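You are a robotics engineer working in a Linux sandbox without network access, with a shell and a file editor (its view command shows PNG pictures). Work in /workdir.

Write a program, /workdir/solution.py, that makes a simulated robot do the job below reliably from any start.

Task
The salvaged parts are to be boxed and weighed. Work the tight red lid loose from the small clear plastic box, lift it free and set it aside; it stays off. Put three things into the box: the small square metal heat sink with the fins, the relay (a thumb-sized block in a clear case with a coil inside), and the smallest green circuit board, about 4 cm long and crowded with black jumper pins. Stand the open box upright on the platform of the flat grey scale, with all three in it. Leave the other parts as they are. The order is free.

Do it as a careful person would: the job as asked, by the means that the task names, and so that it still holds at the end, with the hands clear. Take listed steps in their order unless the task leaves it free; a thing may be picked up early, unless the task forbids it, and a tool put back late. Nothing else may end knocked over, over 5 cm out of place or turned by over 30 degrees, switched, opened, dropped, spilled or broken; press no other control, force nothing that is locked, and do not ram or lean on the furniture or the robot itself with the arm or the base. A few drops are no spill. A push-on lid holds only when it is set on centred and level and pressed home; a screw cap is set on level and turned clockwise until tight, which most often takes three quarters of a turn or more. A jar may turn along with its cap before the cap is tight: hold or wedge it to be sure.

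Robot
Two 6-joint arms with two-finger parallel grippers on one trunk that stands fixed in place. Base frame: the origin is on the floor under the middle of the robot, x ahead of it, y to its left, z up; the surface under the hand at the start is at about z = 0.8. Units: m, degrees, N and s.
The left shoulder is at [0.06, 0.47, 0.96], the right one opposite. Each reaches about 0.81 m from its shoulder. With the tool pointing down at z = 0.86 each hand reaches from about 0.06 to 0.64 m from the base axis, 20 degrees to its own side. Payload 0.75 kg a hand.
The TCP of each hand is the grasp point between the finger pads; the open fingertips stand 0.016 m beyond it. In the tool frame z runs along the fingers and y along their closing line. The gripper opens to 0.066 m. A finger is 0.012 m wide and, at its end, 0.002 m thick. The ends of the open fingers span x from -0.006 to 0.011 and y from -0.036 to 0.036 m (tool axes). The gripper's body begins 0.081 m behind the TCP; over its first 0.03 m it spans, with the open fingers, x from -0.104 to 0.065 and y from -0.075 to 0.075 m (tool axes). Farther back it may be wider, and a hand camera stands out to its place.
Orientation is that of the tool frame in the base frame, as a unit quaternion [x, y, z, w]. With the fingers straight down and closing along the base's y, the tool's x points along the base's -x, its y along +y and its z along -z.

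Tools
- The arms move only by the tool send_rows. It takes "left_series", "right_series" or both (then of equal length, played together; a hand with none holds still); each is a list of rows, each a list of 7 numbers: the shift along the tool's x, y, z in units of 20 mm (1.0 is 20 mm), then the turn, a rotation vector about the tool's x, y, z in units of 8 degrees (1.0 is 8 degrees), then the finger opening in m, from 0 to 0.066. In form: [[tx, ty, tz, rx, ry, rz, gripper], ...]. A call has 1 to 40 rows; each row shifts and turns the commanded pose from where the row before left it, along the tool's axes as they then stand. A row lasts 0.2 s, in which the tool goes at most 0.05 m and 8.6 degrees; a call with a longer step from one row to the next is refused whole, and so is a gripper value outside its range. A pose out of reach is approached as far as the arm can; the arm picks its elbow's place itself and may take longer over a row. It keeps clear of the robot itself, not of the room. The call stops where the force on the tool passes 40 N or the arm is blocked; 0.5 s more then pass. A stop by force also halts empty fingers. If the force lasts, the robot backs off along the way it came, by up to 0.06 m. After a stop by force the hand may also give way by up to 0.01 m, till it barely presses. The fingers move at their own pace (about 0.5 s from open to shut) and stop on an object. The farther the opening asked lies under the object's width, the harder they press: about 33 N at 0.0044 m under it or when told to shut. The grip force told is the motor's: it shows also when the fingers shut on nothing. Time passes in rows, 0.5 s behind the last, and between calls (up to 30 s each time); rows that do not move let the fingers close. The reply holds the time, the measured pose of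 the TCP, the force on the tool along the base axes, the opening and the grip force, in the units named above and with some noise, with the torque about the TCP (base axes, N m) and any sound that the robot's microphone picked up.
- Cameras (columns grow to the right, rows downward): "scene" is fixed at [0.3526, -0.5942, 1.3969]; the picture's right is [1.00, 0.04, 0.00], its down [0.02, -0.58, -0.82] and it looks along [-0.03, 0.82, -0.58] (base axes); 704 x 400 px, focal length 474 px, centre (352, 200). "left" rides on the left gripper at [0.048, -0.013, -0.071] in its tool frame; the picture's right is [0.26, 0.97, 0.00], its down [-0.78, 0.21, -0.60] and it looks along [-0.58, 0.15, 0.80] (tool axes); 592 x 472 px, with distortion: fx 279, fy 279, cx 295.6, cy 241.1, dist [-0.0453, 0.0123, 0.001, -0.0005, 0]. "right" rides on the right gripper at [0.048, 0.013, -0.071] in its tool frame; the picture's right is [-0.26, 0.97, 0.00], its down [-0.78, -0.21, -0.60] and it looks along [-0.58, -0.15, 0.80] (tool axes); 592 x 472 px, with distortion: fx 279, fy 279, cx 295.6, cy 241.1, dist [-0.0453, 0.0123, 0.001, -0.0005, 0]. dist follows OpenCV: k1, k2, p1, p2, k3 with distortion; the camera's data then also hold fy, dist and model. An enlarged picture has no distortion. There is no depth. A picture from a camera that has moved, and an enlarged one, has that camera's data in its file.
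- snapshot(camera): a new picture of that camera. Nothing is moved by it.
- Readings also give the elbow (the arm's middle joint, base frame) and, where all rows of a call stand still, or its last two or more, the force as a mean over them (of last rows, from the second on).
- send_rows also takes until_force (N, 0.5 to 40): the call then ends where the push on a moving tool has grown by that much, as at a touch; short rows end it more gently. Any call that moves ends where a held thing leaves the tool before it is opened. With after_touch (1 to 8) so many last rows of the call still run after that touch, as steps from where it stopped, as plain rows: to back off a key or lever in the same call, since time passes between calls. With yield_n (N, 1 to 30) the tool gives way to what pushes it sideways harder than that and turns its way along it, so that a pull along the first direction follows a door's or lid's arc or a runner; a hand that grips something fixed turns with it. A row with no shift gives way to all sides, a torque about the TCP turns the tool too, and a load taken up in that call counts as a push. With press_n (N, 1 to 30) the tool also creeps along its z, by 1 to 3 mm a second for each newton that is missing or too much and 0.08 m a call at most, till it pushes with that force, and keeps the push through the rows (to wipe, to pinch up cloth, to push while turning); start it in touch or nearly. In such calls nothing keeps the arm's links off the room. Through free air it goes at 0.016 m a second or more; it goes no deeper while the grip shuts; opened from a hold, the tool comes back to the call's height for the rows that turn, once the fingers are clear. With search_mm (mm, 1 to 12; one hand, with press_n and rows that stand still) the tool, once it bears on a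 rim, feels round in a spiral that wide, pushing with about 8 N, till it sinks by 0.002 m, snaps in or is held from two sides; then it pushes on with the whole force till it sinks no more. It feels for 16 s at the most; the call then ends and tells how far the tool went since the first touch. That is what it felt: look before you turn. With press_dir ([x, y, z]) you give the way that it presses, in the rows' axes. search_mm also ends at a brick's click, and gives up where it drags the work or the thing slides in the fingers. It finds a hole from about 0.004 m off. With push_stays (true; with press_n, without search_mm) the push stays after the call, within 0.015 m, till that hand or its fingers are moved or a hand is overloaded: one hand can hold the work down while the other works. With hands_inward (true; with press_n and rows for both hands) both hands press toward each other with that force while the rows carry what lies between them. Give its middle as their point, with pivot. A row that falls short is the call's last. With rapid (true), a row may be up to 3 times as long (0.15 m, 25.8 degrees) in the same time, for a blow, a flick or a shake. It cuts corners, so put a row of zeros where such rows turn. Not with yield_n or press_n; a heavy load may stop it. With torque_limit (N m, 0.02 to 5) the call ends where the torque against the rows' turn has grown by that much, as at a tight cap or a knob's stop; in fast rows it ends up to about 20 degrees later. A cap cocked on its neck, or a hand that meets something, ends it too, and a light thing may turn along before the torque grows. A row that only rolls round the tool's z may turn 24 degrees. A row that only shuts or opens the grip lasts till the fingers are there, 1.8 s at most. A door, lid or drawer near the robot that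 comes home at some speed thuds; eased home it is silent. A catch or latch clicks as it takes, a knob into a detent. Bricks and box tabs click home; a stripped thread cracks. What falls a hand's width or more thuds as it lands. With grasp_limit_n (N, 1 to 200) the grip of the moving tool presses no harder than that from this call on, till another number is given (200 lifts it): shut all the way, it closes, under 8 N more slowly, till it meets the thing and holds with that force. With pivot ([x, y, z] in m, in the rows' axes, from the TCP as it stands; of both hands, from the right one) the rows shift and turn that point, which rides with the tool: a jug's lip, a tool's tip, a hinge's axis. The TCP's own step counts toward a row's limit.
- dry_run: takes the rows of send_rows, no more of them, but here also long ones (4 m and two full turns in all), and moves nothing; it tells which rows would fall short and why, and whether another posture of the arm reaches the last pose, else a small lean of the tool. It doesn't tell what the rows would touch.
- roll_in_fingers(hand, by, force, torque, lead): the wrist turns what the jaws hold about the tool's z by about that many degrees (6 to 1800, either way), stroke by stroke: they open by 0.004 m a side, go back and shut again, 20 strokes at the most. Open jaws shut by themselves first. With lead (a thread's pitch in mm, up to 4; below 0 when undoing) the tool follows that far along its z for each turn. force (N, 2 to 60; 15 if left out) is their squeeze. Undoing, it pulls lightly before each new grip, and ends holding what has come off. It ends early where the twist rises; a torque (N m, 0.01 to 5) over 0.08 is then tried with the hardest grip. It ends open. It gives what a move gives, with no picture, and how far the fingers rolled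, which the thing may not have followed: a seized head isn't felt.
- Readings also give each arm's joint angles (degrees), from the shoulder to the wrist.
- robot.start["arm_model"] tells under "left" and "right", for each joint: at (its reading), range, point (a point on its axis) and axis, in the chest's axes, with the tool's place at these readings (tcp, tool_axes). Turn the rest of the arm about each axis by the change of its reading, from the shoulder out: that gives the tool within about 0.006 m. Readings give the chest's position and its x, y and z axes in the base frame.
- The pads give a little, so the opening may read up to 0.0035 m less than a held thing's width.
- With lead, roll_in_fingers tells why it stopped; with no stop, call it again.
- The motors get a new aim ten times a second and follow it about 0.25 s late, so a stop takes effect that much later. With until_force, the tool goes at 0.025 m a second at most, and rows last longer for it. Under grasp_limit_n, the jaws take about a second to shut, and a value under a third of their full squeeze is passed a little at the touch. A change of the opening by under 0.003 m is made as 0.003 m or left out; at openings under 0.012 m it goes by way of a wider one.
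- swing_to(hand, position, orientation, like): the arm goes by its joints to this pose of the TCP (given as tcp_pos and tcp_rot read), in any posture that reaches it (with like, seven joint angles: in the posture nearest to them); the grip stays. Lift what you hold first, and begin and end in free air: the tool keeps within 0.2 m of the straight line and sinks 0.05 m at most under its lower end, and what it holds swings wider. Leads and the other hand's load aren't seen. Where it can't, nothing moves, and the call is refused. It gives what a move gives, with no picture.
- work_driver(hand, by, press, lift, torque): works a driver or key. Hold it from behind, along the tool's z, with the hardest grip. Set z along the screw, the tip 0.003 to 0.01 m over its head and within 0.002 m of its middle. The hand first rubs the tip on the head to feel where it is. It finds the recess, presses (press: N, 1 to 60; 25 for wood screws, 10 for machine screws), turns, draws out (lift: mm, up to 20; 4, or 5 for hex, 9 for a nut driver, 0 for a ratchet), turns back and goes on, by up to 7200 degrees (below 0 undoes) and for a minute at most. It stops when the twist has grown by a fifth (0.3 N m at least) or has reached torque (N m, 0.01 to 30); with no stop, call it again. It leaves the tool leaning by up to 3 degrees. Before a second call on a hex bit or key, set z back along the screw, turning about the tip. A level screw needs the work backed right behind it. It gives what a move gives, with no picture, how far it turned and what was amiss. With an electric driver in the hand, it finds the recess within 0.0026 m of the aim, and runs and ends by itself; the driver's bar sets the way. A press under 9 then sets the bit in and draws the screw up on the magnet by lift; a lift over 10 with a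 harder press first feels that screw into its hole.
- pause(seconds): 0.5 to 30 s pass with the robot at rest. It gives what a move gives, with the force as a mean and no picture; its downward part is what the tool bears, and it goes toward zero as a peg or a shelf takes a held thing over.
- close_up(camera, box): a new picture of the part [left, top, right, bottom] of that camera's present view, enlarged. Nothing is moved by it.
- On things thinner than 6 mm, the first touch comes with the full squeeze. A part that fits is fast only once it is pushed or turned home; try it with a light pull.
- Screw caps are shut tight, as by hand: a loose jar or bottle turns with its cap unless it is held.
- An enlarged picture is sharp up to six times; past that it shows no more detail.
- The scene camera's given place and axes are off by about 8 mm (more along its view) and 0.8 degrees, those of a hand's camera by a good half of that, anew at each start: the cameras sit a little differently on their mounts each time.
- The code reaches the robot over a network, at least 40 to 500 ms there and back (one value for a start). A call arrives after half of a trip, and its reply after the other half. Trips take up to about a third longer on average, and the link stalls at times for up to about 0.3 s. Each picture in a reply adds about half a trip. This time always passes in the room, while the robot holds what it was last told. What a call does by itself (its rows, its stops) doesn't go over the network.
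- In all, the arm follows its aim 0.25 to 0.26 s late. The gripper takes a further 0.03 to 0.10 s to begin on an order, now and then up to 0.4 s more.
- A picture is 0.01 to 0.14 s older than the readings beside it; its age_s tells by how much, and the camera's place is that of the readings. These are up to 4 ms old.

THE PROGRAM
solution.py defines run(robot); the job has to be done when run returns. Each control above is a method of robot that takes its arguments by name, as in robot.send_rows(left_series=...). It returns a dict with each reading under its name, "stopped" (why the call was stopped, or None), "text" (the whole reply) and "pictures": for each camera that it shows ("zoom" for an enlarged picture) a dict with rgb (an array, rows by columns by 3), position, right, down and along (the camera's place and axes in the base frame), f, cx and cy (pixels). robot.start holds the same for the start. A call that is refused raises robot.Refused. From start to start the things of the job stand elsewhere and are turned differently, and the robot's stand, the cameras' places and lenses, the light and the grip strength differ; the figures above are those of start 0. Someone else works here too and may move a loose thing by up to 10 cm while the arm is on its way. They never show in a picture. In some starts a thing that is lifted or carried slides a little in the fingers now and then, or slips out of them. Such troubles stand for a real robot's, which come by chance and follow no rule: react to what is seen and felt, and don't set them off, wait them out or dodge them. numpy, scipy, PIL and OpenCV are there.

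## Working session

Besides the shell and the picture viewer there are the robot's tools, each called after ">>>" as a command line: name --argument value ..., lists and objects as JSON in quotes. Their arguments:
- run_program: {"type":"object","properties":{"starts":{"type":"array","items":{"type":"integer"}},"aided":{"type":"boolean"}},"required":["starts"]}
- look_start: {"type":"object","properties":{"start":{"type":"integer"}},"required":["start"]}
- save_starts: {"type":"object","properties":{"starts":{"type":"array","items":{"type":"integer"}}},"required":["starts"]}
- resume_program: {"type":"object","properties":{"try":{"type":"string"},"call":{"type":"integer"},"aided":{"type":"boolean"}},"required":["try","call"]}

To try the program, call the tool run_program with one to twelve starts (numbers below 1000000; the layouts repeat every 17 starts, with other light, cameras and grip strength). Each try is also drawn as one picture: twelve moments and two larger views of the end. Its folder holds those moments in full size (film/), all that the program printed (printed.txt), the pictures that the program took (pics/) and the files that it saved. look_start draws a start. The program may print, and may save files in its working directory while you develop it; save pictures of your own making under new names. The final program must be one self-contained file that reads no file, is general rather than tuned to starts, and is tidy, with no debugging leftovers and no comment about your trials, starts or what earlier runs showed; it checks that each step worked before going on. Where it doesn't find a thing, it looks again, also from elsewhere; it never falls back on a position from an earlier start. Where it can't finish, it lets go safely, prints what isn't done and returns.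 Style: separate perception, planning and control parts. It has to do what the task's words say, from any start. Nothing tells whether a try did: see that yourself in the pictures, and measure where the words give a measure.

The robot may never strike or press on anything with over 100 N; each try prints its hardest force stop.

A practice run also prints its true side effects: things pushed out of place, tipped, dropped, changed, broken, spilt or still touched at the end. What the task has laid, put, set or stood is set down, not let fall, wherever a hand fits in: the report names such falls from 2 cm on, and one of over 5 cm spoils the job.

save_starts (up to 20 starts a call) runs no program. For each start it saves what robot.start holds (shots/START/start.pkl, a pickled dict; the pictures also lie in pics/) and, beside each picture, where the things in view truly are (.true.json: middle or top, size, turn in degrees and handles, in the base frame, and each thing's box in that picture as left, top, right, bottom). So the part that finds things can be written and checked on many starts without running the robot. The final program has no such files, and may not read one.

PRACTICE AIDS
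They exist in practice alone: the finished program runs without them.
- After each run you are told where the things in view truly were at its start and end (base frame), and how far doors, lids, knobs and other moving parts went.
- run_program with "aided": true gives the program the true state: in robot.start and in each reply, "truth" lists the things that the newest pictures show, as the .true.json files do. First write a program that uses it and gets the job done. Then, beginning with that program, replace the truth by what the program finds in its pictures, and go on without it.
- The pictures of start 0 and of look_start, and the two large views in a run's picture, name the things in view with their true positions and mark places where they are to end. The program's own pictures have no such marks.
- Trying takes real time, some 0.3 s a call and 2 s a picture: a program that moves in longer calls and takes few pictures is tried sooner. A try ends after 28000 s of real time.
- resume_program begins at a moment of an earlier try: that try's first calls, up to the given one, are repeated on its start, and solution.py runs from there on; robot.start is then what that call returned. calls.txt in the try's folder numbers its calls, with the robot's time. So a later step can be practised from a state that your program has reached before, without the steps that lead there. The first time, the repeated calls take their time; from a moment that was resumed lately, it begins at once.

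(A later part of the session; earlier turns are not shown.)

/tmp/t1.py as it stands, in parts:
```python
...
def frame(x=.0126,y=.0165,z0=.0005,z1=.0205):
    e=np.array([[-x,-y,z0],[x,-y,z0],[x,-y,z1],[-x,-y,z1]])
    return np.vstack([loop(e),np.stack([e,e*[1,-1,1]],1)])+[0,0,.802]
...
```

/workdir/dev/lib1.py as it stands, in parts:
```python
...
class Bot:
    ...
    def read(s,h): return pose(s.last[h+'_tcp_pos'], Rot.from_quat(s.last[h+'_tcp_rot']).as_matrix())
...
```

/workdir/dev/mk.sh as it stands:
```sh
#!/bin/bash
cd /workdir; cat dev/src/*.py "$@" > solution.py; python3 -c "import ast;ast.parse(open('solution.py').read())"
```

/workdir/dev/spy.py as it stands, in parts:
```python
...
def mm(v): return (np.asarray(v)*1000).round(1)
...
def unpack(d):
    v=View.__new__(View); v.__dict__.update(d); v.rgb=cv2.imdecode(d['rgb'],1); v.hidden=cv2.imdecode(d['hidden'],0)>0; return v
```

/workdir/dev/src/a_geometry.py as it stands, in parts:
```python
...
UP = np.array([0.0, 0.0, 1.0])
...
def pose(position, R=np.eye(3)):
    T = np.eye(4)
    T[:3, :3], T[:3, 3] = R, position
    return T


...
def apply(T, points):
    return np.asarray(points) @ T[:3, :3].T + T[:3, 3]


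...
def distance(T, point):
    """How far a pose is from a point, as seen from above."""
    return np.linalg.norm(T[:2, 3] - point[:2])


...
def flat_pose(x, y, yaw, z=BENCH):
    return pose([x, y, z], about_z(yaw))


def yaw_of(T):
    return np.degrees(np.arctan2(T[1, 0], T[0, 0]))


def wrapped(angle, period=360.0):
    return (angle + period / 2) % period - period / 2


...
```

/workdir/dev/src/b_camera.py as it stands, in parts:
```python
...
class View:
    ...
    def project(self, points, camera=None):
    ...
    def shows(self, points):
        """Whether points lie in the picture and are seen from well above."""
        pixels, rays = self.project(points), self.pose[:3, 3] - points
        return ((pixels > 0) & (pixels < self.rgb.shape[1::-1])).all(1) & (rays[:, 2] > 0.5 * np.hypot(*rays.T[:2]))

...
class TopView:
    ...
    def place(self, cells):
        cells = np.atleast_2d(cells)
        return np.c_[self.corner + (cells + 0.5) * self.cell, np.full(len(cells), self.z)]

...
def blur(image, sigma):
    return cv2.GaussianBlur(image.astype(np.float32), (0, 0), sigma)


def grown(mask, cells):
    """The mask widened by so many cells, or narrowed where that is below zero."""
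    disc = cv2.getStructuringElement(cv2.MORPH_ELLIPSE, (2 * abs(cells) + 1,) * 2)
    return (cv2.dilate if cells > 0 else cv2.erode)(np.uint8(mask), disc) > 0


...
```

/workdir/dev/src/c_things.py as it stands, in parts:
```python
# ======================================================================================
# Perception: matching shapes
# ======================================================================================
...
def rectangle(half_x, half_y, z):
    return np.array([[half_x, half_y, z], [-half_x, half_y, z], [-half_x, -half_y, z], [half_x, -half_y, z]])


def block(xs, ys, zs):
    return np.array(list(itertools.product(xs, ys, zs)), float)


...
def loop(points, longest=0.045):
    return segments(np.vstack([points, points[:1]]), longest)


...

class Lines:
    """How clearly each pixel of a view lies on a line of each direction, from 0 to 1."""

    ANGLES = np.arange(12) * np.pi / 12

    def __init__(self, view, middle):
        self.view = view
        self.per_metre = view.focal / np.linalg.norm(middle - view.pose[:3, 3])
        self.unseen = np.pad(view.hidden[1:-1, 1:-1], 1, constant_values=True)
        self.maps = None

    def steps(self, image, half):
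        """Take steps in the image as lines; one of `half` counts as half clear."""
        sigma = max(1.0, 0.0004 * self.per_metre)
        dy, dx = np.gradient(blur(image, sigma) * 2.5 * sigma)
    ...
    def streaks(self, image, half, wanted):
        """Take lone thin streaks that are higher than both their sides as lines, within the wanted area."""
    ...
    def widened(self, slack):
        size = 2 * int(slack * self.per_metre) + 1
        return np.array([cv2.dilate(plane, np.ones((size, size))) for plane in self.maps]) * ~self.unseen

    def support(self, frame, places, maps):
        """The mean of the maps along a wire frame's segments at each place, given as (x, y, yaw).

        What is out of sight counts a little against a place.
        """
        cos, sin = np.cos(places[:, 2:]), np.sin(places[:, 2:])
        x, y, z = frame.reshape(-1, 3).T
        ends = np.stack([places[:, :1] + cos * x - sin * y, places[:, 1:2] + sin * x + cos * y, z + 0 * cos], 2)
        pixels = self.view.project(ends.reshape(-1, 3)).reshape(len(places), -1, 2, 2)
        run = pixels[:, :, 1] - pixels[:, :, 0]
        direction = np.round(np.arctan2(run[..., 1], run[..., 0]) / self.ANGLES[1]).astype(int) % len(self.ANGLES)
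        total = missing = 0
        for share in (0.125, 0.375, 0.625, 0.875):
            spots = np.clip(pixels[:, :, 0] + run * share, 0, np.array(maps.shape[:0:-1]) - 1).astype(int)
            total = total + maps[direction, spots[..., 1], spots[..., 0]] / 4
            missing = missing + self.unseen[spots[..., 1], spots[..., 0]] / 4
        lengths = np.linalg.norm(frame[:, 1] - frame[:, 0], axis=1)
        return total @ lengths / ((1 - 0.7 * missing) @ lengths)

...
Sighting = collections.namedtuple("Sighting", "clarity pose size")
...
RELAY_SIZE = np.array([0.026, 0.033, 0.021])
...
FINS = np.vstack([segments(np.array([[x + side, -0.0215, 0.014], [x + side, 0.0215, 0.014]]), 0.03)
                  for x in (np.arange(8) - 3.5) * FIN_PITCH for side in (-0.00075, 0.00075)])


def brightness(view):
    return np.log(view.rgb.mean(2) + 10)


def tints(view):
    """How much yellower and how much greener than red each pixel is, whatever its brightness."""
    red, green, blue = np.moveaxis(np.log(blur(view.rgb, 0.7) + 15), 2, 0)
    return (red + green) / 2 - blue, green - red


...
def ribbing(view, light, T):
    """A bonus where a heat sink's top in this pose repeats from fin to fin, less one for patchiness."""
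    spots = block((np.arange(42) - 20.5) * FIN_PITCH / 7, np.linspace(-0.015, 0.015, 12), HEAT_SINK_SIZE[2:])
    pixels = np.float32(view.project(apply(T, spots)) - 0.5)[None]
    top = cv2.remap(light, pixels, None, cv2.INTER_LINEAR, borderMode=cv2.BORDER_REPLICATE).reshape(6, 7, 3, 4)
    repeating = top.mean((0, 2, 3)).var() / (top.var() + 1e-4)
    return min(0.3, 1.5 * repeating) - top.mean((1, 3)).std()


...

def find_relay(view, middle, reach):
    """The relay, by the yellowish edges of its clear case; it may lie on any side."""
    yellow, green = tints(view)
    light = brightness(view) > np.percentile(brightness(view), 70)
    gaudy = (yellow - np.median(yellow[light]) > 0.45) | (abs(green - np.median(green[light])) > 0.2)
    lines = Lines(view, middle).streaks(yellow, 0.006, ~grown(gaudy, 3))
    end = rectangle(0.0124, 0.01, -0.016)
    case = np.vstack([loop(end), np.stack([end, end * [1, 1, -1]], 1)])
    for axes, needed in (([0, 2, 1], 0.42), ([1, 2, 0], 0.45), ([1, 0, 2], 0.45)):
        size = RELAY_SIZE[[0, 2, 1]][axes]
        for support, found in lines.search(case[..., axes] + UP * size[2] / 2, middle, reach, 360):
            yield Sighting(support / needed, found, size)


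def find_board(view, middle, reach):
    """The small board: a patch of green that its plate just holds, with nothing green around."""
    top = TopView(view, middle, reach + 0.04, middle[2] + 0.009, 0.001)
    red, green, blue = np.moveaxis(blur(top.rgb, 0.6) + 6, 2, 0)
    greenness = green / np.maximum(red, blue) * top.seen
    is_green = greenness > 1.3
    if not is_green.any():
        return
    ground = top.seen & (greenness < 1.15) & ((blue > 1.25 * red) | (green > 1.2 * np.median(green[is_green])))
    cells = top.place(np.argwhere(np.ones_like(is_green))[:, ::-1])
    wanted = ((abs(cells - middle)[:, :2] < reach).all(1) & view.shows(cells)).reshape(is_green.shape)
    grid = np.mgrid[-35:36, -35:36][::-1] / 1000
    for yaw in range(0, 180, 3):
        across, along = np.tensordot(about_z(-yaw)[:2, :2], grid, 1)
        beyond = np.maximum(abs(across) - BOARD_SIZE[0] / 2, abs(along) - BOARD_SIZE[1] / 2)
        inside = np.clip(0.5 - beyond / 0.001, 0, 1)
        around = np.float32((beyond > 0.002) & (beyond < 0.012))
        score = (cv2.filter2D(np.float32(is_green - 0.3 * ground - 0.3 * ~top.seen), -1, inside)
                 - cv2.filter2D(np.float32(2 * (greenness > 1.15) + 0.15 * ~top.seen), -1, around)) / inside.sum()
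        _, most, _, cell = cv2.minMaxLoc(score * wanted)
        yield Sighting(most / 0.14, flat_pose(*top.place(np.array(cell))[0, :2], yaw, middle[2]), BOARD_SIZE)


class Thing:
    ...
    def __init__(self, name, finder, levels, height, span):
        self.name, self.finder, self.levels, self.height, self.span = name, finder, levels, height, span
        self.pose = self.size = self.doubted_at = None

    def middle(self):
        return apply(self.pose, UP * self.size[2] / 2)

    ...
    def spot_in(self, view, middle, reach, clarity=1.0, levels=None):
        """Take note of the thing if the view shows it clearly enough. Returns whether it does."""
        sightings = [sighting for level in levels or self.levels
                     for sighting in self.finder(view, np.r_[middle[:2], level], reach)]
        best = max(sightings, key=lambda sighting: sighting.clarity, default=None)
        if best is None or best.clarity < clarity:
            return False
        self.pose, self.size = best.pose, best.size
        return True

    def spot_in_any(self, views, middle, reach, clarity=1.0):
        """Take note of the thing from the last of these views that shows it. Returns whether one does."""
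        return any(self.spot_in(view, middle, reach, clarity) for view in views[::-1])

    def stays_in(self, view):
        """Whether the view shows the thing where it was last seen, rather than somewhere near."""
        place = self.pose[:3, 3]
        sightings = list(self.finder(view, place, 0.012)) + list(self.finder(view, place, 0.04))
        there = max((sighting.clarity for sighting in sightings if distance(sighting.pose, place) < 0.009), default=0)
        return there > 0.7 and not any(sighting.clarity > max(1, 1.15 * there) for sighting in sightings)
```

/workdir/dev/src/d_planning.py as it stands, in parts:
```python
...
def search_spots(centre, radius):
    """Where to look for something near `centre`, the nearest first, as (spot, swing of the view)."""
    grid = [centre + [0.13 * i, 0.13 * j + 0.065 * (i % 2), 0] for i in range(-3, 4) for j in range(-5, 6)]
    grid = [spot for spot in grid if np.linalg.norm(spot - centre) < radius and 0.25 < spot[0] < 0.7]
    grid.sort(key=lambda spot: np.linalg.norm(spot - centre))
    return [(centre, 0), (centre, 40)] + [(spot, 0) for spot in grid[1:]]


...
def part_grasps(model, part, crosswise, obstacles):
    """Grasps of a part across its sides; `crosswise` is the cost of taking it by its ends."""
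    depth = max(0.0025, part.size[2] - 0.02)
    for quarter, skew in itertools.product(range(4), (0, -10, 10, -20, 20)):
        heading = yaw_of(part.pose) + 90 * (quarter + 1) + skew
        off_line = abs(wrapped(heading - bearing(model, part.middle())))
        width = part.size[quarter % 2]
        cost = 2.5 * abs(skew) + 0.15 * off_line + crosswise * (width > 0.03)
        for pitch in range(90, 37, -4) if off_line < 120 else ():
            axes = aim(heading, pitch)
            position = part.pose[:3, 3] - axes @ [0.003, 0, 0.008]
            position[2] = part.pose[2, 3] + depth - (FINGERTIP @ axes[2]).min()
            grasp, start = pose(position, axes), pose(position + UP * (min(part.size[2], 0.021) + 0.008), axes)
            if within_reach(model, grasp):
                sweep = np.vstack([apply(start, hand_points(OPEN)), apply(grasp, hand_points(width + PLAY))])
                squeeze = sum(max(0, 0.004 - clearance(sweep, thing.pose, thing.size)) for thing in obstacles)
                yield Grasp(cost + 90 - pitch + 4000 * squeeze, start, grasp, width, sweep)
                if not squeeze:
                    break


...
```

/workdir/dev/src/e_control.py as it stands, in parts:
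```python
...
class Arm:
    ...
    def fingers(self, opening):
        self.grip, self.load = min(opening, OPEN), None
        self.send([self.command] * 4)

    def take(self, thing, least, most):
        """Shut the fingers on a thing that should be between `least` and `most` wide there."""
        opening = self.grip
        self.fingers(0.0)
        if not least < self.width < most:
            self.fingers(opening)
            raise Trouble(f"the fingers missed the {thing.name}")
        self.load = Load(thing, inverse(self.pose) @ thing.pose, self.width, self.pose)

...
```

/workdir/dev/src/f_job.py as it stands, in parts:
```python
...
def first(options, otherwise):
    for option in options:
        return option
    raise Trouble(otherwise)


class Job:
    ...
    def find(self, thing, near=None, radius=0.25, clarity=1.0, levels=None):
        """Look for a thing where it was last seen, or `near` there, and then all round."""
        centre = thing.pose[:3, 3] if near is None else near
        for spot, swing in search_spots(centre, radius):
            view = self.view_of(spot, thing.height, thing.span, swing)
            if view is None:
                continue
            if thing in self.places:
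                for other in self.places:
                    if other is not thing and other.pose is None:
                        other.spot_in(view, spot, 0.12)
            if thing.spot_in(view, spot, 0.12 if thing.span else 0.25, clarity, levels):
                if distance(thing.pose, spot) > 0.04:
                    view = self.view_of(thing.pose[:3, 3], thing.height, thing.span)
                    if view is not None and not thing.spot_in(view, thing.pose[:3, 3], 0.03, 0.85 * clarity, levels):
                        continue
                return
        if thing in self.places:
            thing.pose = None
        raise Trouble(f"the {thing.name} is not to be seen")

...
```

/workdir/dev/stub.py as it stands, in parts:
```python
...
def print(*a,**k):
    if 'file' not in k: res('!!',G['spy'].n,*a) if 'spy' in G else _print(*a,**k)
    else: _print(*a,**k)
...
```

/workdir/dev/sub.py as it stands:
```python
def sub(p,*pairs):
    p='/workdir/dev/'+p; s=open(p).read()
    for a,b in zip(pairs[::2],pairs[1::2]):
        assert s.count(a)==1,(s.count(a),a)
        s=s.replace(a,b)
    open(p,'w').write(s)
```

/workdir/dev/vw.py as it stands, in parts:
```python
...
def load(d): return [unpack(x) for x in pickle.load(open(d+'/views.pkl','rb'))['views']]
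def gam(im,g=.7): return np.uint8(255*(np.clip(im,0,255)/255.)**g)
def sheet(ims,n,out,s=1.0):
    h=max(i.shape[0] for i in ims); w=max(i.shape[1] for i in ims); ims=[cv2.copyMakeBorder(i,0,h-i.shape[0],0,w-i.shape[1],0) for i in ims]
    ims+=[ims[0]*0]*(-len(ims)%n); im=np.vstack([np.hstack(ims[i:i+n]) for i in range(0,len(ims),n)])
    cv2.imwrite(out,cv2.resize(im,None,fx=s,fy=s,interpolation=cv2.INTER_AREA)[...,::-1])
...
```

```bash
cd /workdir && cat > /tmp/q.py <<'EOF'
exec(open('/workdir/dev/vw.py').read())
D=pickle.load(open('/workdir/dev/drops.pkl','rb')); v=unpack(D[0]); b=np.array(v.T['parts box']['centre'])
for n,t in v.T.items():
    if 'centre' in t and np.linalg.norm(np.array(t['centre'])-b)<.33: print(n,mm(np.array(t['centre'])-b)[:2],mm(t['size']),t.get('yaw'),t.get('foot_top_z'))
cv2.imwrite('/tmp/a.png',gam(v.rgb)[...,::-1])
EOF
python3 /tmp/q.py; ls runs | tail -12; for r in runs/046*; do echo $r; cat $r/res.txt | cut -c1-150 | head -12; done; ls runs/045_start5107
```

```text
parts box [0. 0.] [122.  82.  53.] -93.0 [0.8, 0.853]
heat sink [  2. 244.] [40. 40. 14.] 51.0 [0.8, 0.814]
jumper board [141. 144.] [39. 27. 19.] 60.0 [0.802, 0.821]
clear relay [183.  -4.] [26. 40. 21.] -172.0 [0.802, 0.823]
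lid [-120.  125.] [130.  90.  17.] -108.0 [0.81, 0.827]
parts scale [ -39. -229.] [170. 220.  18.] -90.0 [0.8, 0.818]
045_start5103
045_start5104
045_start5105
045_start5106
045_start5107
045_start5108
046_start251
046_start252
046_start253
046_start254
046_start255
046_start5107
runs/046_start251
DROP 0 {'name': 'clear relay', 'centre': [0.602, 0.075, 0.812], 'size': [0.026, 0.04, 0.021], 'yaw': -172.0, 'tilt': 0, 'foot_top_z': [0.802, 0.823]} 
FAIL the left arm is blocked
DROP 1 {'name': 'clear relay', 'centre': [0.599, 0.074, 0.812], 'size': [0.026, 0.04, 0.021], 'yaw': -170.0, 'tilt': 0, 'foot_top_z': [0.802, 0.823]} 
DROP 2 {'name': 'clear relay', 'centre': [0.513, 0.107, 0.812], 'size': [0.026, 0.04, 0.021], 'yaw': -81.0, 'tilt': 175, 'foot_top_z': [0.799, 0.824]}
DROP 3 {'name': 'clear relay', 'centre': [0.57, 0.078, 0.815], 'size': [0.026, 0.04, 0.021], 'yaw': -62.0, 'tilt': 166, 'foot_top_z': [0.802, 0.828]} 
!! 178 Done.
runs/046_start252
DROP 0 {'name': 'clear relay', 'centre': [0.534, -0.076, 0.815], 'size': [0.026, 0.04, 0.021], 'yaw': -27.0, 'tilt': 90, 'foot_top_z': [0.802, 0.828]}
DROP 1 {'name': 'clear relay', 'centre': [0.537, -0.033, 0.814], 'size': [0.026, 0.04, 0.021], 'yaw': -114.0, 'tilt': 6, 'foot_top_z': [0.802, 0.826]}
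DROP 2 {'name': 'clear relay', 'centre': [0.494, -0.035, 0.82], 'size': [0.026, 0.04, 0.021], 'yaw': -86.0, 'tilt': 90, 'foot_top_z': [0.8, 0.84]} 0.9
DROP 3 {'name': 'clear relay', 'centre': [0.52, 0.028, 0.812], 'size': [0.026, 0.04, 0.021], 'yaw': -29.0, 'tilt': 0, 'foot_top_z': [0.802, 0.823]} 1.
FAIL the right arm cannot reach [ 0.566 -0.029  0.9  ]
DROP 4 {'name': 'clear relay', 'centre': [0.519, 0.027, 0.812], 'size': [0.026, 0.04, 0.021], 'yaw': -28.0, 'tilt': 0, 'foot_top_z': [0.802, 0.823]} 1
DROP 5 {'name': 'clear relay', 'centre': [0.523, -0.031, 0.812], 'size': [0.026, 0.04, 0.021], 'yaw': -55.0, 'tilt': 0, 'foot_top_z': [0.802, 0.823]} 
FAIL the right arm cannot reach [ 0.542 -0.003  0.9  ]
DROP 6 {'name': 'clear relay', 'centre': [0.527, -0.029, 0.812], 'size': [0.026, 0.04, 0.021], 'yaw': -55.0, 'tilt': 0, 'foot_top_z': [0.802, 0.823]} 
FAIL the right arm cannot reach [ 0.563 -0.007  0.9  ]
DROP 7 {'name': 'clear relay', 'centre': [0.529, -0.03, 0.812], 'size': [0.026, 0.04, 0.021], 'yaw': -56.0, 'tilt': 0, 'foot_top_z': [0.802, 0.823]} 1
DROP 8 {'name': 'clear relay', 'centre': [0.527, -0.07, 0.815], 'size': [0.026, 0.04, 0.021], 'yaw': 15.0, 'tilt': 90, 'foot_top_z': [0.802, 0.828]} 1
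runs/046_start253
DROP 0 {'name': 'clear relay', 'centre': [0.664, 0.06, 0.812], 'size': [0.026, 0.04, 0.021], 'yaw': -95.0, 'tilt': 2, 'foot_top_z': [0.802, 0.823]} 1.
DROP 1 {'name': 'clear relay', 'centre': [0.568, 0.101, 0.812], 'size': [0.026, 0.04, 0.021], 'yaw': 145.0, 'tilt': 0, 'foot_top_z': [0.802, 0.823]} 0
DROP 2 {'name': 'clear relay', 'centre': [0.635, 0.051, 0.816], 'size': [0.026, 0.04, 0.021], 'yaw': 25.0, 'tilt': 17, 'foot_top_z': [0.802, 0.83]} 0.
FAIL the left arm cannot reach [0.61  0.087 0.9  ]
DROP 3 {'name': 'clear relay', 'centre': [0.636, 0.051, 0.816], 'size': [0.026, 0.04, 0.021], 'yaw': 29.0, 'tilt': 17, 'foot_top_z': [0.802, 0.829]} 0
DROP 4 {'name': 'clear relay', 'centre': [0.543, 0.156, 0.81], 'size': [0.026, 0.04, 0.021], 'yaw': -131.0, 'tilt': 0, 'foot_top_z': [0.8, 0.821]} 1.2
DROP 5 {'name': 'clear relay', 'centre': [0.591, 0.059, 0.812], 'size': [0.026, 0.04, 0.021], 'yaw': -3.0, 'tilt': 0, 'foot_top_z': [0.802, 0.823]} 1.
DROP 6 {'name': 'clear relay', 'centre': [0.569, 0.126, 0.815], 'size': [0.026, 0.04, 0.021], 'yaw': -10.0, 'tilt': 90, 'foot_top_z': [0.802, 0.828]} 
!! 210 Done.
runs/046_start254
DROP 0 {'name': 'clear relay', 'centre': [0.537, 0.07, 0.814], 'size': [0.026, 0.04, 0.021], 'yaw': -90.0, 'tilt': 171, 'foot_top_z': [0.802, 0.827]} 
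DROP 1 {'name': 'clear relay', 'centre': [0.54, 0.141, 0.812], 'size': [0.026, 0.04, 0.021], 'yaw': -76.0, 'tilt': 0, 'foot_top_z': [0.802, 0.823]} 1.
DROP 2 {'name': 'clear relay', 'centre': [0.552, 0.053, 0.812], 'size': [0.026, 0.04, 0.021], 'yaw': -148.0, 'tilt': 180, 'foot_top_z': [0.802, 0.823]
!! 139 Done.
runs/046_start255
DROP 0 {'name': 'clear relay', 'centre': [0.533, 0.093, 0.815], 'size': [0.026, 0.04, 0.021], 'yaw': 171.0, 'tilt': 90, 'foot_top_z': [0.802, 0.828]} 
DROP 1 {'name': 'clear relay', 'centre': [0.544, 0.086, 0.815], 'size': [0.026, 0.04, 0.021], 'yaw': 130.0, 'tilt': 90, 'foot_top_z': [0.802, 0.828]} 
DROP 2 {'name': 'clear relay', 'centre': [0.56, 0.049, 0.816], 'size': [0.026, 0.04, 0.021], 'yaw': -38.0, 'tilt': 90, 'foot_top_z': [0.802, 0.829]} 1
FAIL the right arm cannot reach [0.568 0.127 0.9  ]
DROP 3 {'name': 'clear relay', 'centre': [0.559, 0.052, 0.816], 'size': [0.026, 0.04, 0.021], 'yaw': -55.0, 'tilt': 90, 'foot_top_z': [0.802, 0.829]} 
FAIL the right arm cannot reach [0.573 0.128 0.9  ]
DROP 4 {'name': 'clear relay', 'centre': [0.559, 0.051, 0.816], 'size': [0.026, 0.04, 0.021], 'yaw': -52.0, 'tilt': 90, 'foot_top_z': [0.802, 0.829]} 
FAIL the right arm cannot reach [0.514 0.137 0.9  ]
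DROP 5 {'name': 'clear relay', 'centre': [0.559, 0.052, 0.816], 'size': [0.026, 0.04, 0.021], 'yaw': -59.0, 'tilt': 90, 'foot_top_z': [0.802, 0.829]} 
FAIL the right arm cannot reach [0.549 0.13  0.9  ]
DROP 6 {'name': 'clear relay', 'centre': [0.558, 0.052, 0.816], 'size': [0.026, 0.04, 0.021], 'yaw': -58.0, 'tilt': 90, 'foot_top_z': [0.802, 0.829]} 
FAIL the right arm cannot reach [0.567 0.14  0.9  ]
runs/046_start5107
DROP 0 {'name': 'clear relay', 'centre': [0.579, 0.094, 0.812], 'size': [0.026, 0.04, 0.021], 'yaw': -93.0, 'tilt': 0, 'foot_top_z': [0.802, 0.823]} 1
FAIL the left arm cannot reach [0.622 0.077 0.9  ]
DROP 1 {'name': 'clear relay', 'centre': [0.58, 0.095, 0.812], 'size': [0.026, 0.04, 0.021], 'yaw': -93.0, 'tilt': 0, 'foot_top_z': [0.802, 0.823]} 1.
DROP 2 {'name': 'clear relay', 'centre': [0.57, 0.09, 0.815], 'size': [0.026, 0.04, 0.021], 'yaw': 13.0, 'tilt': 90, 'foot_top_z': [0.802, 0.828]} 1.3
FAIL the left arm cannot reach [0.633 0.085 0.9  ]
DROP 3 {'name': 'clear relay', 'centre': [0.566, 0.087, 0.815], 'size': [0.026, 0.04, 0.021], 'yaw': 0.0, 'tilt': 95, 'foot_top_z': [0.8, 0.829]} 0.89
FAIL the left arm cannot reach [0.637 0.09  0.9  ]
DROP 4 {'name': 'clear relay', 'centre': [0.563, 0.086, 0.814], 'size': [0.026, 0.04, 0.021], 'yaw': 0.0, 'tilt': 94, 'foot_top_z': [0.8, 0.829]} 1.00
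FAIL the left arm cannot reach [0.634 0.075 0.9  ]
DROP 5 {'name': 'clear relay', 'centre': [0.566, 0.087, 0.815], 'size': [0.026, 0.04, 0.021], 'yaw': 0.0, 'tilt': 95, 'foot_top_z': [0.8, 0.829]} 0.89
DROP 6 {'name': 'clear relay', 'centre': [0.637, 0.085, 0.816], 'size': [0.026, 0.04, 0.021], 'yaw': 32.0, 'tilt': 97, 'foot_top_z': [0.802, 0.83]} 0.
FAIL the left arm cannot reach [0.638 0.076 0.9  ]
calls.txt
film
film.png
pics
printed.txt
solution.pyTraceback (most recent call last):
  File "/tmp/q.py", line 4, in <module>
    if 'centre' in t and np.linalg.norm(np.array(t['centre'])-b)<.33: print(n,mm(np.array(t['centre'])-b)[:2],mm(t['size']),t.get('yaw'),t.get('foot_top_z'))
                                                                                                                 ~^^^^^^^^
KeyError: 'size'
```

```bash
cd /workdir && cp -r dev/src dev/src_v1 && cat > /tmp/ed.py <<'EOF'
exec(open('/workdir/dev/sub.py').read())
s=open('/workdir/dev/src/c_things.py').read()
a=s.index('    def support(self, frame, places, maps):'); b=s.index('# ======================================================================================\n# Perception: the things')
new='''    def support(self, frame, poses, maps):
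        """The mean of the maps along a wire frame's segments in each pose.

        What is out of sight counts a little against a pose.
        """
        ends = frame.reshape(-1, 3) @ poses[:, :3, :3].transpose(0, 2, 1) + poses[:, None, :3, 3]
        pixels = self.view.project(ends.reshape(-1, 3)).reshape(len(poses), -1, 2, 2)
        run = pixels[:, :, 1] - pixels[:, :, 0]
        direction = np.round(np.arctan2(run[..., 1], run[..., 0]) / self.ANGLES[1]).astype(int) % len(self.ANGLES)
        total = missing = 0
        for share in (0.125, 0.375, 0.625, 0.875):
            spots = np.clip(pixels[:, :, 0] + run * share, 0, np.array(maps.shape[:0:-1]) - 1).astype(int)
            total = total + maps[direction, spots[..., 1], spots[..., 0]] / 4
            missing = missing + self.unseen[spots[..., 1], spots[..., 0]] / 4
        lengths = np.linalg.norm(frame[:, 1] - frame[:, 0], axis=1)
        return total @ lengths / ((1 - 0.7 * missing) @ lengths)

    def search(self, frame, middle, reach, period=180, may_tip=False):
        """Likely poses of a wire frame on the level of `middle` and within reach of it, as (support, pose)."""
        step = np.linalg.norm(frame[..., :2], axis=2).max() / 9
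        offsets = np.arange(-reach, reach + step / 2, step)
        spots = middle + block(offsets, offsets, [0])
        spots = spots[self.view.shows(spots + UP * frame[..., 2].mean())]
        if not len(spots):
            return []
        maps = self.widened(0.7 * step)
        layers = [np.c_[spots, np.tile([yaw, 0, 0], (len(spots), 1))] for yaw in range(0, period, 10)]
        scores = np.concatenate([self.support(frame, resting(frame, layer), maps) for layer in layers])
        places, seeds, grid = np.vstack(layers), [], np.array([step, step, step, 10, 10, 10])
        for _ in range(16):
            seeds.append(places[scores.argmax()])
            scores[(abs(places - seeds[-1]) < 1.5 * grid).all(1)] = 0
        fits = self.refined(frame, seeds, self.LEVEL_MOVES * grid, step, (2, 4, 9, 20))
        seeds = fits[0][1] + block(*[(-0.75, 0, 0.75)] * 2, [0], (-0.3, 0.3), [0], [0]) * grid
        fits += self.refined(frame, seeds, self.LEVEL_MOVES * grid, step, (4, 9, 20))[:1]
        if may_tip:
            seeds = [place for _, place in fits]
            tipped = self.refined(frame, seeds, self.TIPPING_MOVES * grid, step, (1, 1.4, 2, 3, 4, 6, 12))
            fits += [(score - 0.01, place) for score, place in tipped]
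        return [(score, resting(frame, place[None])[0]) for score, place in fits]

    def refined(self, frame, places, moves, step, divisions):
        """The best fit near each place, by ever finer parts of the moves, as (support, place); the best first."""
        for finer in divisions:
            maps = self.widened(0.7 * step / finer)
            nearby = [place + moves / finer for place in places]
            places = [near[self.support(frame, resting(frame, near), maps).argmax()] for near in nearby]
        scores = self.support(frame, resting(frame, np.array(places)), (self.maps + self.widened(0.0006)) / 2)
        return sorted(zip(scores, places), key=lambda fit: -fit[0])


'''
s=s[:a]+new+s[b:]
open('/workdir/dev/src/c_things.py','w').write(s)
sub('src/c_things.py','''def block(xs, ys, zs):
    return np.array(list(itertools.product(xs, ys, zs)), float)''','''def block(*axes):
    return np.array(list(itertools.product(*axes)), float)''',
'''class Lines:
''','''def values_at(view, image, points):
    """What an image that is laid over the view holds at these points."""
    pixels = np.float32(view.project(points) - 0.5)[None]
    return cv2.remap(image, pixels, None, cv2.INTER_LINEAR, borderMode=cv2.BORDER_REPLICATE)[0]


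def resting(frame, places):
    """A wire frame's poses at places given as (x, y, z, yaw, pitch, roll). Tipping lifts it, so that no end sinks."""
    poses = np.tile(np.eye(4), (len(places), 1, 1))
    poses[:, :3, :3] = Rotation.from_euler("ZYX", places[:, 3:], degrees=True).as_matrix()
    poses[:, :3, 3] = places[:, :3]
    poses[:, 2, 3] += frame[..., 2].min() - (poses[:, 2, :3] @ frame.reshape(-1, 3).T).min(1)
    return poses


class Lines:
''',
'''    ANGLES = np.arange(12) * np.pi / 12
''','''    ANGLES = np.arange(12) * np.pi / 12
    LEVEL_MOVES = block(range(-2, 3), range(-2, 3), [0], range(-2, 3), [0], [0])
    TIPPING_MOVES = block((-1, 0, 1), (-1, 0, 1), [0], *[(-0.65, 0, 0.65)] * 3)
''',
'''    pixels = np.float32(view.project(apply(T, spots)) - 0.5)[None]
    top = cv2.remap(light, pixels, None, cv2.INTER_LINEAR, borderMode=cv2.BORDER_REPLICATE).reshape(6, 7, 3, 4)
''','''    top = values_at(view, light, apply(T, spots)).reshape(6, 7, 3, 4)
''')
s=open('/workdir/dev/src/c_things.py').read()
a=s.index('def find_relay('); b=s.index('def find_board(')
new='''def find_relay(view, middle, reach):
    """The relay, by the yellowish edges of its clear case, its grey works and its dark base.

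    It may lie on any side, and tipped; the pose is that of a level relay with the same middle.
    """
    light = blur(brightness(view), 0.7)
    yellow, green = (tint - np.median(tint[light > np.percentile(light, 70)]) for tint in tints(view))
    lines = Lines(view, middle).streaks(yellow, 0.006, ~grown((yellow > 0.45) | (abs(green) > 0.2), 3))
    coloured = np.float32((abs(yellow - 0.03) > 0.2) | (abs(green) > 0.15))
    for axes, needed in (([0, 2, 1], 0.36), ([1, 2, 0], 0.385), ([1, 0, 2], 0.385)):
        size = RELAY_SIZE[[0, 2, 1]][axes]
        works, base = RELAY_WORKS[:, axes], RELAY_BASE[:, axes]
        base = base[base[:, 2] == base[:, 2].max()]
        for support, found in lines.search(RELAY_CASE[..., axes], middle + UP * size[2] / 2, reach, 360, True):
            contrast = (np.percentile(values_at(view, light, apply(found, works)), 85)
                        - np.percentile(values_at(view, light, apply(found, base)), 75))
            doubt = 1.15 * values_at(view, coloured, apply(found, works)).mean() + np.clip(0.35 - 0.6 * contrast, 0, 0.35)
            x, y, z = found[:3, 3]
            yield Sighting(support / needed - doubt, flat_pose(x, y, yaw_of(found), z - size[2] / 2), size)


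'''
s=s[:a]+new+s[b:]
open('/workdir/dev/src/c_things.py','w').write(s)
sub('src/c_things.py','''for side in (-0.00075, 0.00075)])
''','''for side in (-0.00075, 0.00075)])
# The relay about its middle, with its base towards +z.
RELAY_CASE = np.vstack([loop(rectangle(0.0124, 0.01, -0.016)),
                        np.stack([rectangle(0.0124, 0.01, z) for z in (-0.016, 0.016)], 1)])
RELAY_WORKS = block(np.linspace(-0.0105, 0.0105, 9), np.linspace(-0.0085, 0.0085, 7), np.linspace(-0.011, 0.015, 9))
RELAY_BASE = block(np.linspace(-0.0105, 0.0105, 12), np.linspace(-0.0085, 0.0085, 12), np.linspace(0.0125, 0.0155, 4))
''')
EOF
python3 /tmp/ed.py && dev/mk.sh dev/spy.py dev/stub.py && cat > dev/e58.py <<'EOF'
import os; os.environ['OMP_NUM_THREADS']='1'; os.environ['OPENBLAS_NUM_THREADS']='1'
exec(open('/workdir/dev/vw.py').read())
cv2.setNumThreads(1)
D=pickle.load(open('/workdir/dev/drops.pkl','rb'))
def one(k):
    v=unpack(D[k]); t=v.T['clear relay']; c=np.array(t['centre'])+v.off; t0=time.time()
    S=list(find_relay(v,np.r_[c[:2],.802],.1)); dt=time.time()-t0
    p=max([s for s in S if distance(s.pose,c)<.012],key=lambda s:s.clarity,default=None); n=max([s.clarity for s in S if distance(s.pose,c)>.03],default=0)
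    return k,(p.clarity if p else 0),n,dt,(distance(p.pose,c) if p else 0),(wrapped(yaw_of(p.pose)-t['yaw'],90) if p else 0),(p.size[2] if p else 0),t.get('tilt',0),(p.pose[2,3]+p.size[2]/2-c[2] if p else 0)
import multiprocessing as mp
with mp.Pool(2) as P: R=np.array(P.map(one,range(len(D))))
np.set_printoptions(precision=2)
p=R[:,1]; b=np.sort(p.reshape(-1,3),1)
print('pos',np.percentile(p,[5,10,25,50]),'best3',np.sort(b[:,2])[:8],'2nd',np.sort(b[:,1])[:8],'\nneg',np.sort(R[:,2])[::-1][:8],R[np.argsort(-R[:,2])[:8],0],'time',R[:,3].mean())
g=R[p>1]; print('accepted',len(g),'d',np.percentile(g[:,4]*1000,[50,90,100]),'yaw',np.percentile(abs(g[:,5]),[50,90,100]),'dz',np.percentile(g[:,8]*1000,[0,50,90,100]))
for r in g:
    if abs(r[5])>8 or r[4]>.007 or abs(r[8])>.003: print(int(r[0]),r[[1,5,7]],r[[4,6,8]]*1000)
EOF
time python3 dev/e58.py
```

```text
pos [0.7  0.84 1.03 1.2 ] best3 [0.86 0.88 0.95 0.96 1.02 1.06 1.06 1.17] 2nd [0.   0.67 0.82 0.82 0.92 0.93 0.93 0.94] 
neg [1.07 0.88 0.86 0.76 0.74 0.74 0.73 0.65] [112.  42. 106.  45.  59.  48.  39.  46.] time 3.8464068920631718
accepted 96 d [3.32 5.23 6.15] yaw [ 2.1  18.09 44.39] dz [-1.5   0.5   1.98  5.11]
7 [  1.21   2.26 175.  ] [ 1.84 21.    3.91]
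13 [ 1.02 35.7  90.  ] [ 5.33 26.    0.29]
14 [ 1.17 36.89 90.  ] [ 5.65 26.    0.  ]
36 [  1.21 -43.89  90.  ] [ 5.1  26.    0.26]
37 [  1.48 -43.89  90.  ] [ 4.38 26.    0.  ]
38 [ 1.12 44.39 90.  ] [ 5.19 26.    0.  ]
42 [1.02 1.69 0.  ] [ 5.21 26.    5.11]
53 [ 1.38 -0.58  0.  ] [ 3.03 21.    3.23]
69 [ 1.13 -9.   90.  ] [ 4.16 26.    0.  ]
70 [ 1.18 -8.5  90.  ] [ 3.44 26.    0.  ]
76 [ 1.11 -9.5  90.  ] [ 2.75 26.   -1.  ]
77 [ 1.12 -8.39 90.  ] [ 2.53 26.   -0.68]
78 [ 1.31 10.44 90.  ] [ 2.83 26.   -0.49]
80 [ 1.11  8.1  90.  ] [ 2.6  26.   -0.66]
84 [ 1.31 12.56 90.  ] [ 2.5  26.   -0.27]
86 [ 1.1  10.74 90.  ] [ 3.07 26.   -0.73]
87 [ 1.31 15.71 90.  ] [ 4.3  21.    0.17]
89 [ 1.16  9.18 90.  ] [ 3.39 26.   -0.24]
90 [ 1.44 16.51 90.  ] [ 3.28 26.   -0.76]
91 [ 1.27 11.76 90.  ] [ 2.46 26.    0.22]
92 [ 1.32 15.58 90.  ] [ 3.1  26.   -0.72]
93 [ 1.44 16.13 90.  ] [ 3.6  26.   -0.51]
95 [ 1.17 15.54 90.  ] [ 2.93 26.   -0.57]
105 [ 1.37 18.17 95.  ] [ 2.58 26.    1.1 ]
106 [ 1.24 18.58 95.  ] [ 2.34 26.    1.34]
107 [ 1.12 18.55 95.  ] [ 2.98 26.    1.39]
108 [ 1.33 16.85 94.  ] [ 3.38 26.    2.56]
109 [ 1.13 19.24 94.  ] [ 3.69 26.    2.5 ]
110 [ 1.55 13.65 94.  ] [ 1.94 21.    2.72]
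111 [ 1.37 18.01 95.  ] [ 3.   26.    1.46]
112 [ 1.08 19.8  95.  ] [ 4.9  26.    1.54]
113 [ 1.26 14.49 95.  ] [ 1.91 26.    1.83]
real	4m4.522s
user	7m41.384s
sys	0m8.698s
```

```bash
cd /workdir && cat > dev/e59.py <<'EOF'
exec(open('/workdir/dev/vw.py').read())
D=pickle.load(open('/workdir/dev/drops.pkl','rb')); ims=[]
for k in map(int,sys.argv[1:]):
    v=unpack(D[k]); t=v.T['clear relay']; c=np.array(t['centre'])+v.off
    s=max([s for s in find_relay(v,np.r_[c[:2],.802],.1) if distance(s.pose,c)>.03],key=lambda s:s.clarity)
    im=gam(v.rgb,.85); im[v.hidden]=im[v.hidden]*.7+[60,0,0]; lines(im,v,apply(s.pose,rectangle(*s.size[:2]/2,s.size[2]))); lines(im,v,apply(s.pose,rectangle(*s.size[:2]/2,0)),(0,255,0)); cv2.putText(im,'%d %.2f'%(k,s.clarity),(2,14),0,.5,(255,0,255),1); ims.append(im)
sheet(ims,3,'/tmp/a.png')
EOF
python3 dev/e59.py 112 42 106
```

```text
(no output)
```

View /tmp/a.png

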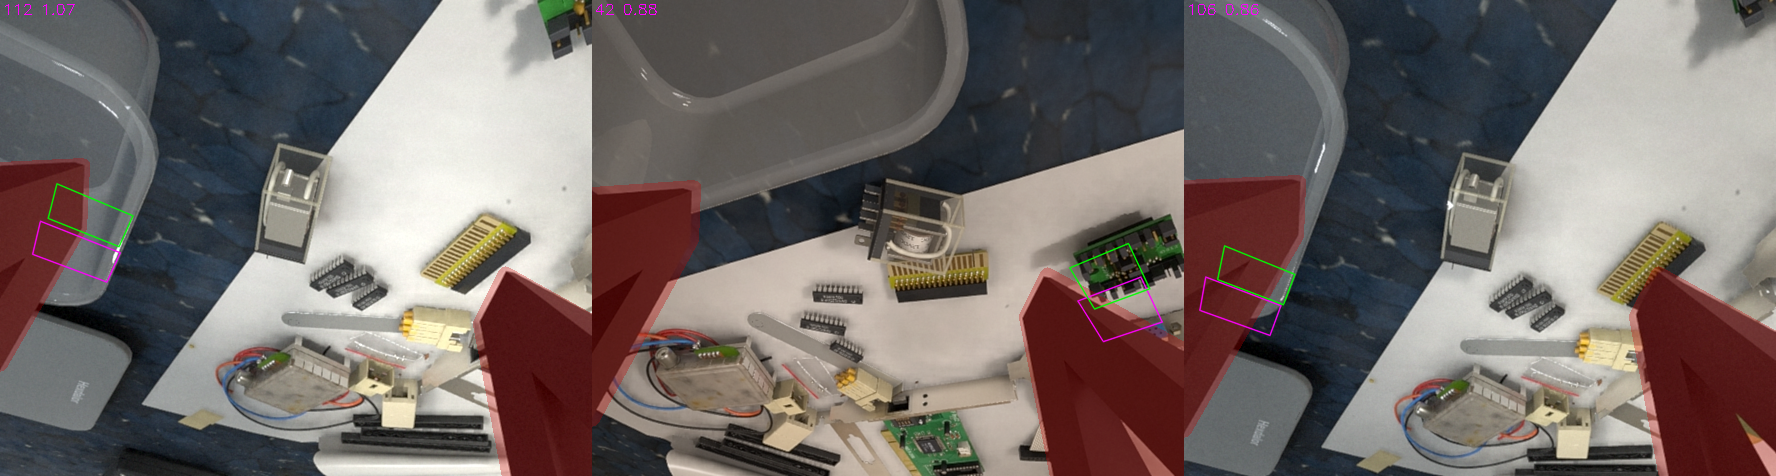

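```bash
cd /workdir && cat > /tmp/ed.py <<'EOF'
exec(open('/workdir/dev/sub.py').read())
sub('src/c_things.py','''    coloured = np.float32((abs(yellow - 0.03) > 0.2) | (abs(green) > 0.15))
''','''    amiss = np.float32(np.where(view.hidden, 0.6, 1.15 * ((abs(yellow - 0.03) > 0.2) | (abs(green) > 0.15))))
''','''            doubt = 1.15 * values_at(view, coloured, apply(found, works)).mean() + np.clip(0.35 - 0.6 * contrast, 0, 0.35)
''','''            doubt = values_at(view, amiss, apply(found, works)).mean() + np.clip(0.35 - 0.6 * contrast, 0, 0.35)
''','''        self.pose = self.size = self.doubted_at = None
''','''        self.pose = self.size = self.doubted_at = None
        self.handled = False
        self.glimpses = []
''','''        best = max(sightings, key=lambda sighting: sighting.clarity, default=None)
        if best is None or best.clarity < clarity:
            return False
        self.pose, self.size = best.pose, best.size
        return True
''','''        best = max(sightings, key=lambda sighting: sighting.clarity, default=None)
        if best is None:
            return False
        if best.clarity < clarity:
            self.glimpses.append(best)
            return False
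        self.pose, self.size = best.pose, best.size
        return True

    def settle_for_glimpses(self):
        """Take note of the thing where several unclear sightings agree. Returns whether they do."""
        groups = [[other for other in self.glimpses if distance(other.pose, glimpse.pose[:3, 3]) < 0.009]
                  for glimpse in self.glimpses]
        group = max(groups, key=lambda group: sum(glimpse.clarity ** 2 for glimpse in group), default=[])
        best = max(group, key=lambda glimpse: glimpse.clarity, default=None)
        if len(group) < 2 or best.clarity < 0.8:
            return False
        self.pose, self.size = best.pose, best.size
        return True
''')
sub('src/e_control.py','''        opening = self.grip
        self.fingers(0.0)
''','''        opening, thing.handled = self.grip, True
        self.fingers(0.0)
''')
sub('src/f_job.py','''        """Look for a thing where it was last seen, or `near` there, and then all round."""
        centre = thing.pose[:3, 3] if near is None else near
''','''        """Look for a thing where it was last seen, or `near` there, and then all round.

        A part that has been handled may lie askew on others, and then shows less clearly.
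        """
        centre = thing.pose[:3, 3] if near is None else near
        thing.glimpses = []
''','''        if thing in self.places:
            thing.pose = None
''','''        if thing in self.places:
            if thing.handled and thing.settle_for_glimpses():
                return
            thing.pose = None
''')
sub('src/d_planning.py','''    return [(centre, 0), (centre, 40)] + [(spot, 0) for spot in grid[1:]]''','''    return [(centre, swing) for swing in (0, 40, -30)] + [(spot, 0) for spot in grid[1:]]''',
'''    """Grasps of a part across its sides; `crosswise` is the cost of taking it by its ends."""
    depth = max(0.0025, part.size[2] - 0.02)
''','''    """Grasps of a part across its sides; `crosswise` is the cost of taking it by its ends.

    A tall part that has been handled before may lie against other things, so the fingers then stay higher.
    """
    depth = max(0.0025, part.size[2] - (0.0125 if part.handled and part.size[2] > 0.02 else 0.02))
''')
EOF
python3 /tmp/ed.py && dev/mk.sh dev/spy.py dev/stub.py && cat dev/inject.py dev/mkinj.sh dev/sum.py; ls runs | tr '\n' ' ' | tail -c 1500
```

```text
# fault injection: layout (heat sink place) -> (thing, leg, share)
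INJ=exec_table=TABLE
_f2=Arm.follow; _take=Arm.take
def _take2(s,thing,*a):
    _take(s,thing,*a); G['from']=s.pose[:3,3].copy()
Arm.take=_take2
def _inj_follow(s,path,free=True):
    if 'inj' not in G:
        t=[t for t in G['spy'].start['truth'] if t['name']=='heat sink']
        G['inj']=INJ.get(int(round(t[0]['centre'][0]*1000))) if t else None; res('INJ',G['inj'])
    j=G['inj']
    if j and s.load and s.load.thing.name==j[0]:
        flat=np.linalg.norm((path[-1][:3,3]-s.pose[:3,3])[:2])>0.04
        if flat==(j[1]=='carry'):
            d=[np.linalg.norm(p[:3,3]-s.pose[:3,3]) for p in path]; k=min(len(path),1+int(np.searchsorted(d,j[2]*d[-1]-1e-9)))
            G['inj']=None; _f2(s,path[:k],False); load=s.load; res('INJECT',G['spy'].n,j)
            s.fingers(s.width+0.014); s.fingers(0.0); s.load=load
            if j[0]=='box': 
                s.load=None; s.fingers(0.02); s.rise(); s.fingers(0.0); s.load=load
            s.check_load()
            if k==len(path): return None
            path=path[k:]
    return _f2(s,path,free)
Arm.follow=_inj_follow
#!/bin/bash
cd /workdir; sed "s/INJ=exec_table=TABLE/INJ=$1/" dev/inject.py > /tmp/inject.py; dev/mk.sh dev/spy.py dev/stub.py /tmp/inject.py
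import sys,glob,re
for d in sorted(sum([glob.glob(g) for g in sys.argv[1:]],[])):
    L=open(d+'/log.txt').read().split('\n'); stage=''; o=[]; last={}; tilt={}; mins={}
    for i,l in enumerate(L):
        if l.startswith('##'): stage=l[3:].split('/')[-1]
        for n,x,y,z,yaw,t in re.findall(r'(box|lid|hs|jb|rl|sc)\[(-?\d+) (-?\d+) (\d+) y(-?\d+) t(\d+)\]',l):
            p=list(map(int,(x,y,z,yaw,t)))
            if n=='box' and p[4]>=4: tilt[stage]=max(tilt.get(stage,0),p[4])
            if n=='sc': o.append('SCALE%s'%p)
            if n in last and last[n][2]-p[2]>12 and re.search(r'/0 q',l): o.append('fall %s %d'%(n,last[n][2]-p[2]))
            if n in('hs','jb','rl') and n in last and not re.search('pick|lower|weigh|shows|clear',stage) : o.append('touch %s@%s%s'%(n,stage[:9],p))
            elif n in('hs','jb','rl') and n not in last and not re.search('pick',stage): o.append('touch %s@%s%s'%(n,stage[:9],p))
            last[n]=p
        m=re.match(r'   v(\d+) (.*) (SEEN|STAYS) ([\d.]+)',l)
        if m:
            k=m[2][:5]+m[3][1]; mins[k]=min(mins.get(k,9),float(m[4]))
            e=re.search(r'd\[ *(\S+) +([^\] ]+)',l)
            if e and max(abs(float(e[1])),abs(float(e[2])))>6.5: o.append('err v%s %s %s,%s'%(m[1],m[2],e[1],e[2]))
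        if l.startswith('!!') and 'Done.' not in l: o.append(l[3:].replace('Setback: the ',''))
        if 'DOUBT' in l: o.append(l.strip())
        if 'stopped' in l and 'left the tool' not in l: o.append('stop@'+l.split()[0])
    n=[i for i,l in enumerate(L) if 'heard: pop' in l]
    print(d[5:],' '.join('%s%.2f'%kv for kv in sorted(mins.items()) if kv[1]<(1.1 if kv[0][-1]=='E' else .85)),tilt or '',' | '.join(o))
030_start9 031_start9 032_start13 033_start100 033_start101 033_start103 033_start109 033_start114 033_start116 034_start103 034_start114 035_start114 035_start116 035_start200 035_start201 035_start202 035_start203 036_start201 036_start202 036_start203 036_start204 036_start205 036_start206 036_start207 036_start208 037_start209 037_start210 037_start211 037_start212 037_start213 037_start214 037_start215 037_start216 038_start209 038_start215 038_start216 038_start217 038_start220 038_start224 038_start225 038_start229 039_start215 039_start225 039_start230 039_start231 039_start232 039_start233 039_start234 039_start235 040_start215 040_start225 040_start230 040_start234 040_start236 040_start237 040_start238 040_start239 041_start215 041_start225 041_start230 041_start231 041_start233 041_start234 041_start235 041_start236 042_start230 042_start233 042_start234 042_start235 042_start236 042_start237 042_start239 043_start233 043_start239 043_start240 043_start241 043_start242 043_start243 044_start240 044_start244 044_start245 044_start246 044_start247 044_start248 044_start249 044_start250 045_start5100 045_start5101 045_start5102 045_start5103 045_start5104 045_start5105 045_start5106 045_start5107 045_start5108 046_start251 046_start252 046_start253 046_start254 046_start255 046_start5107 
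```

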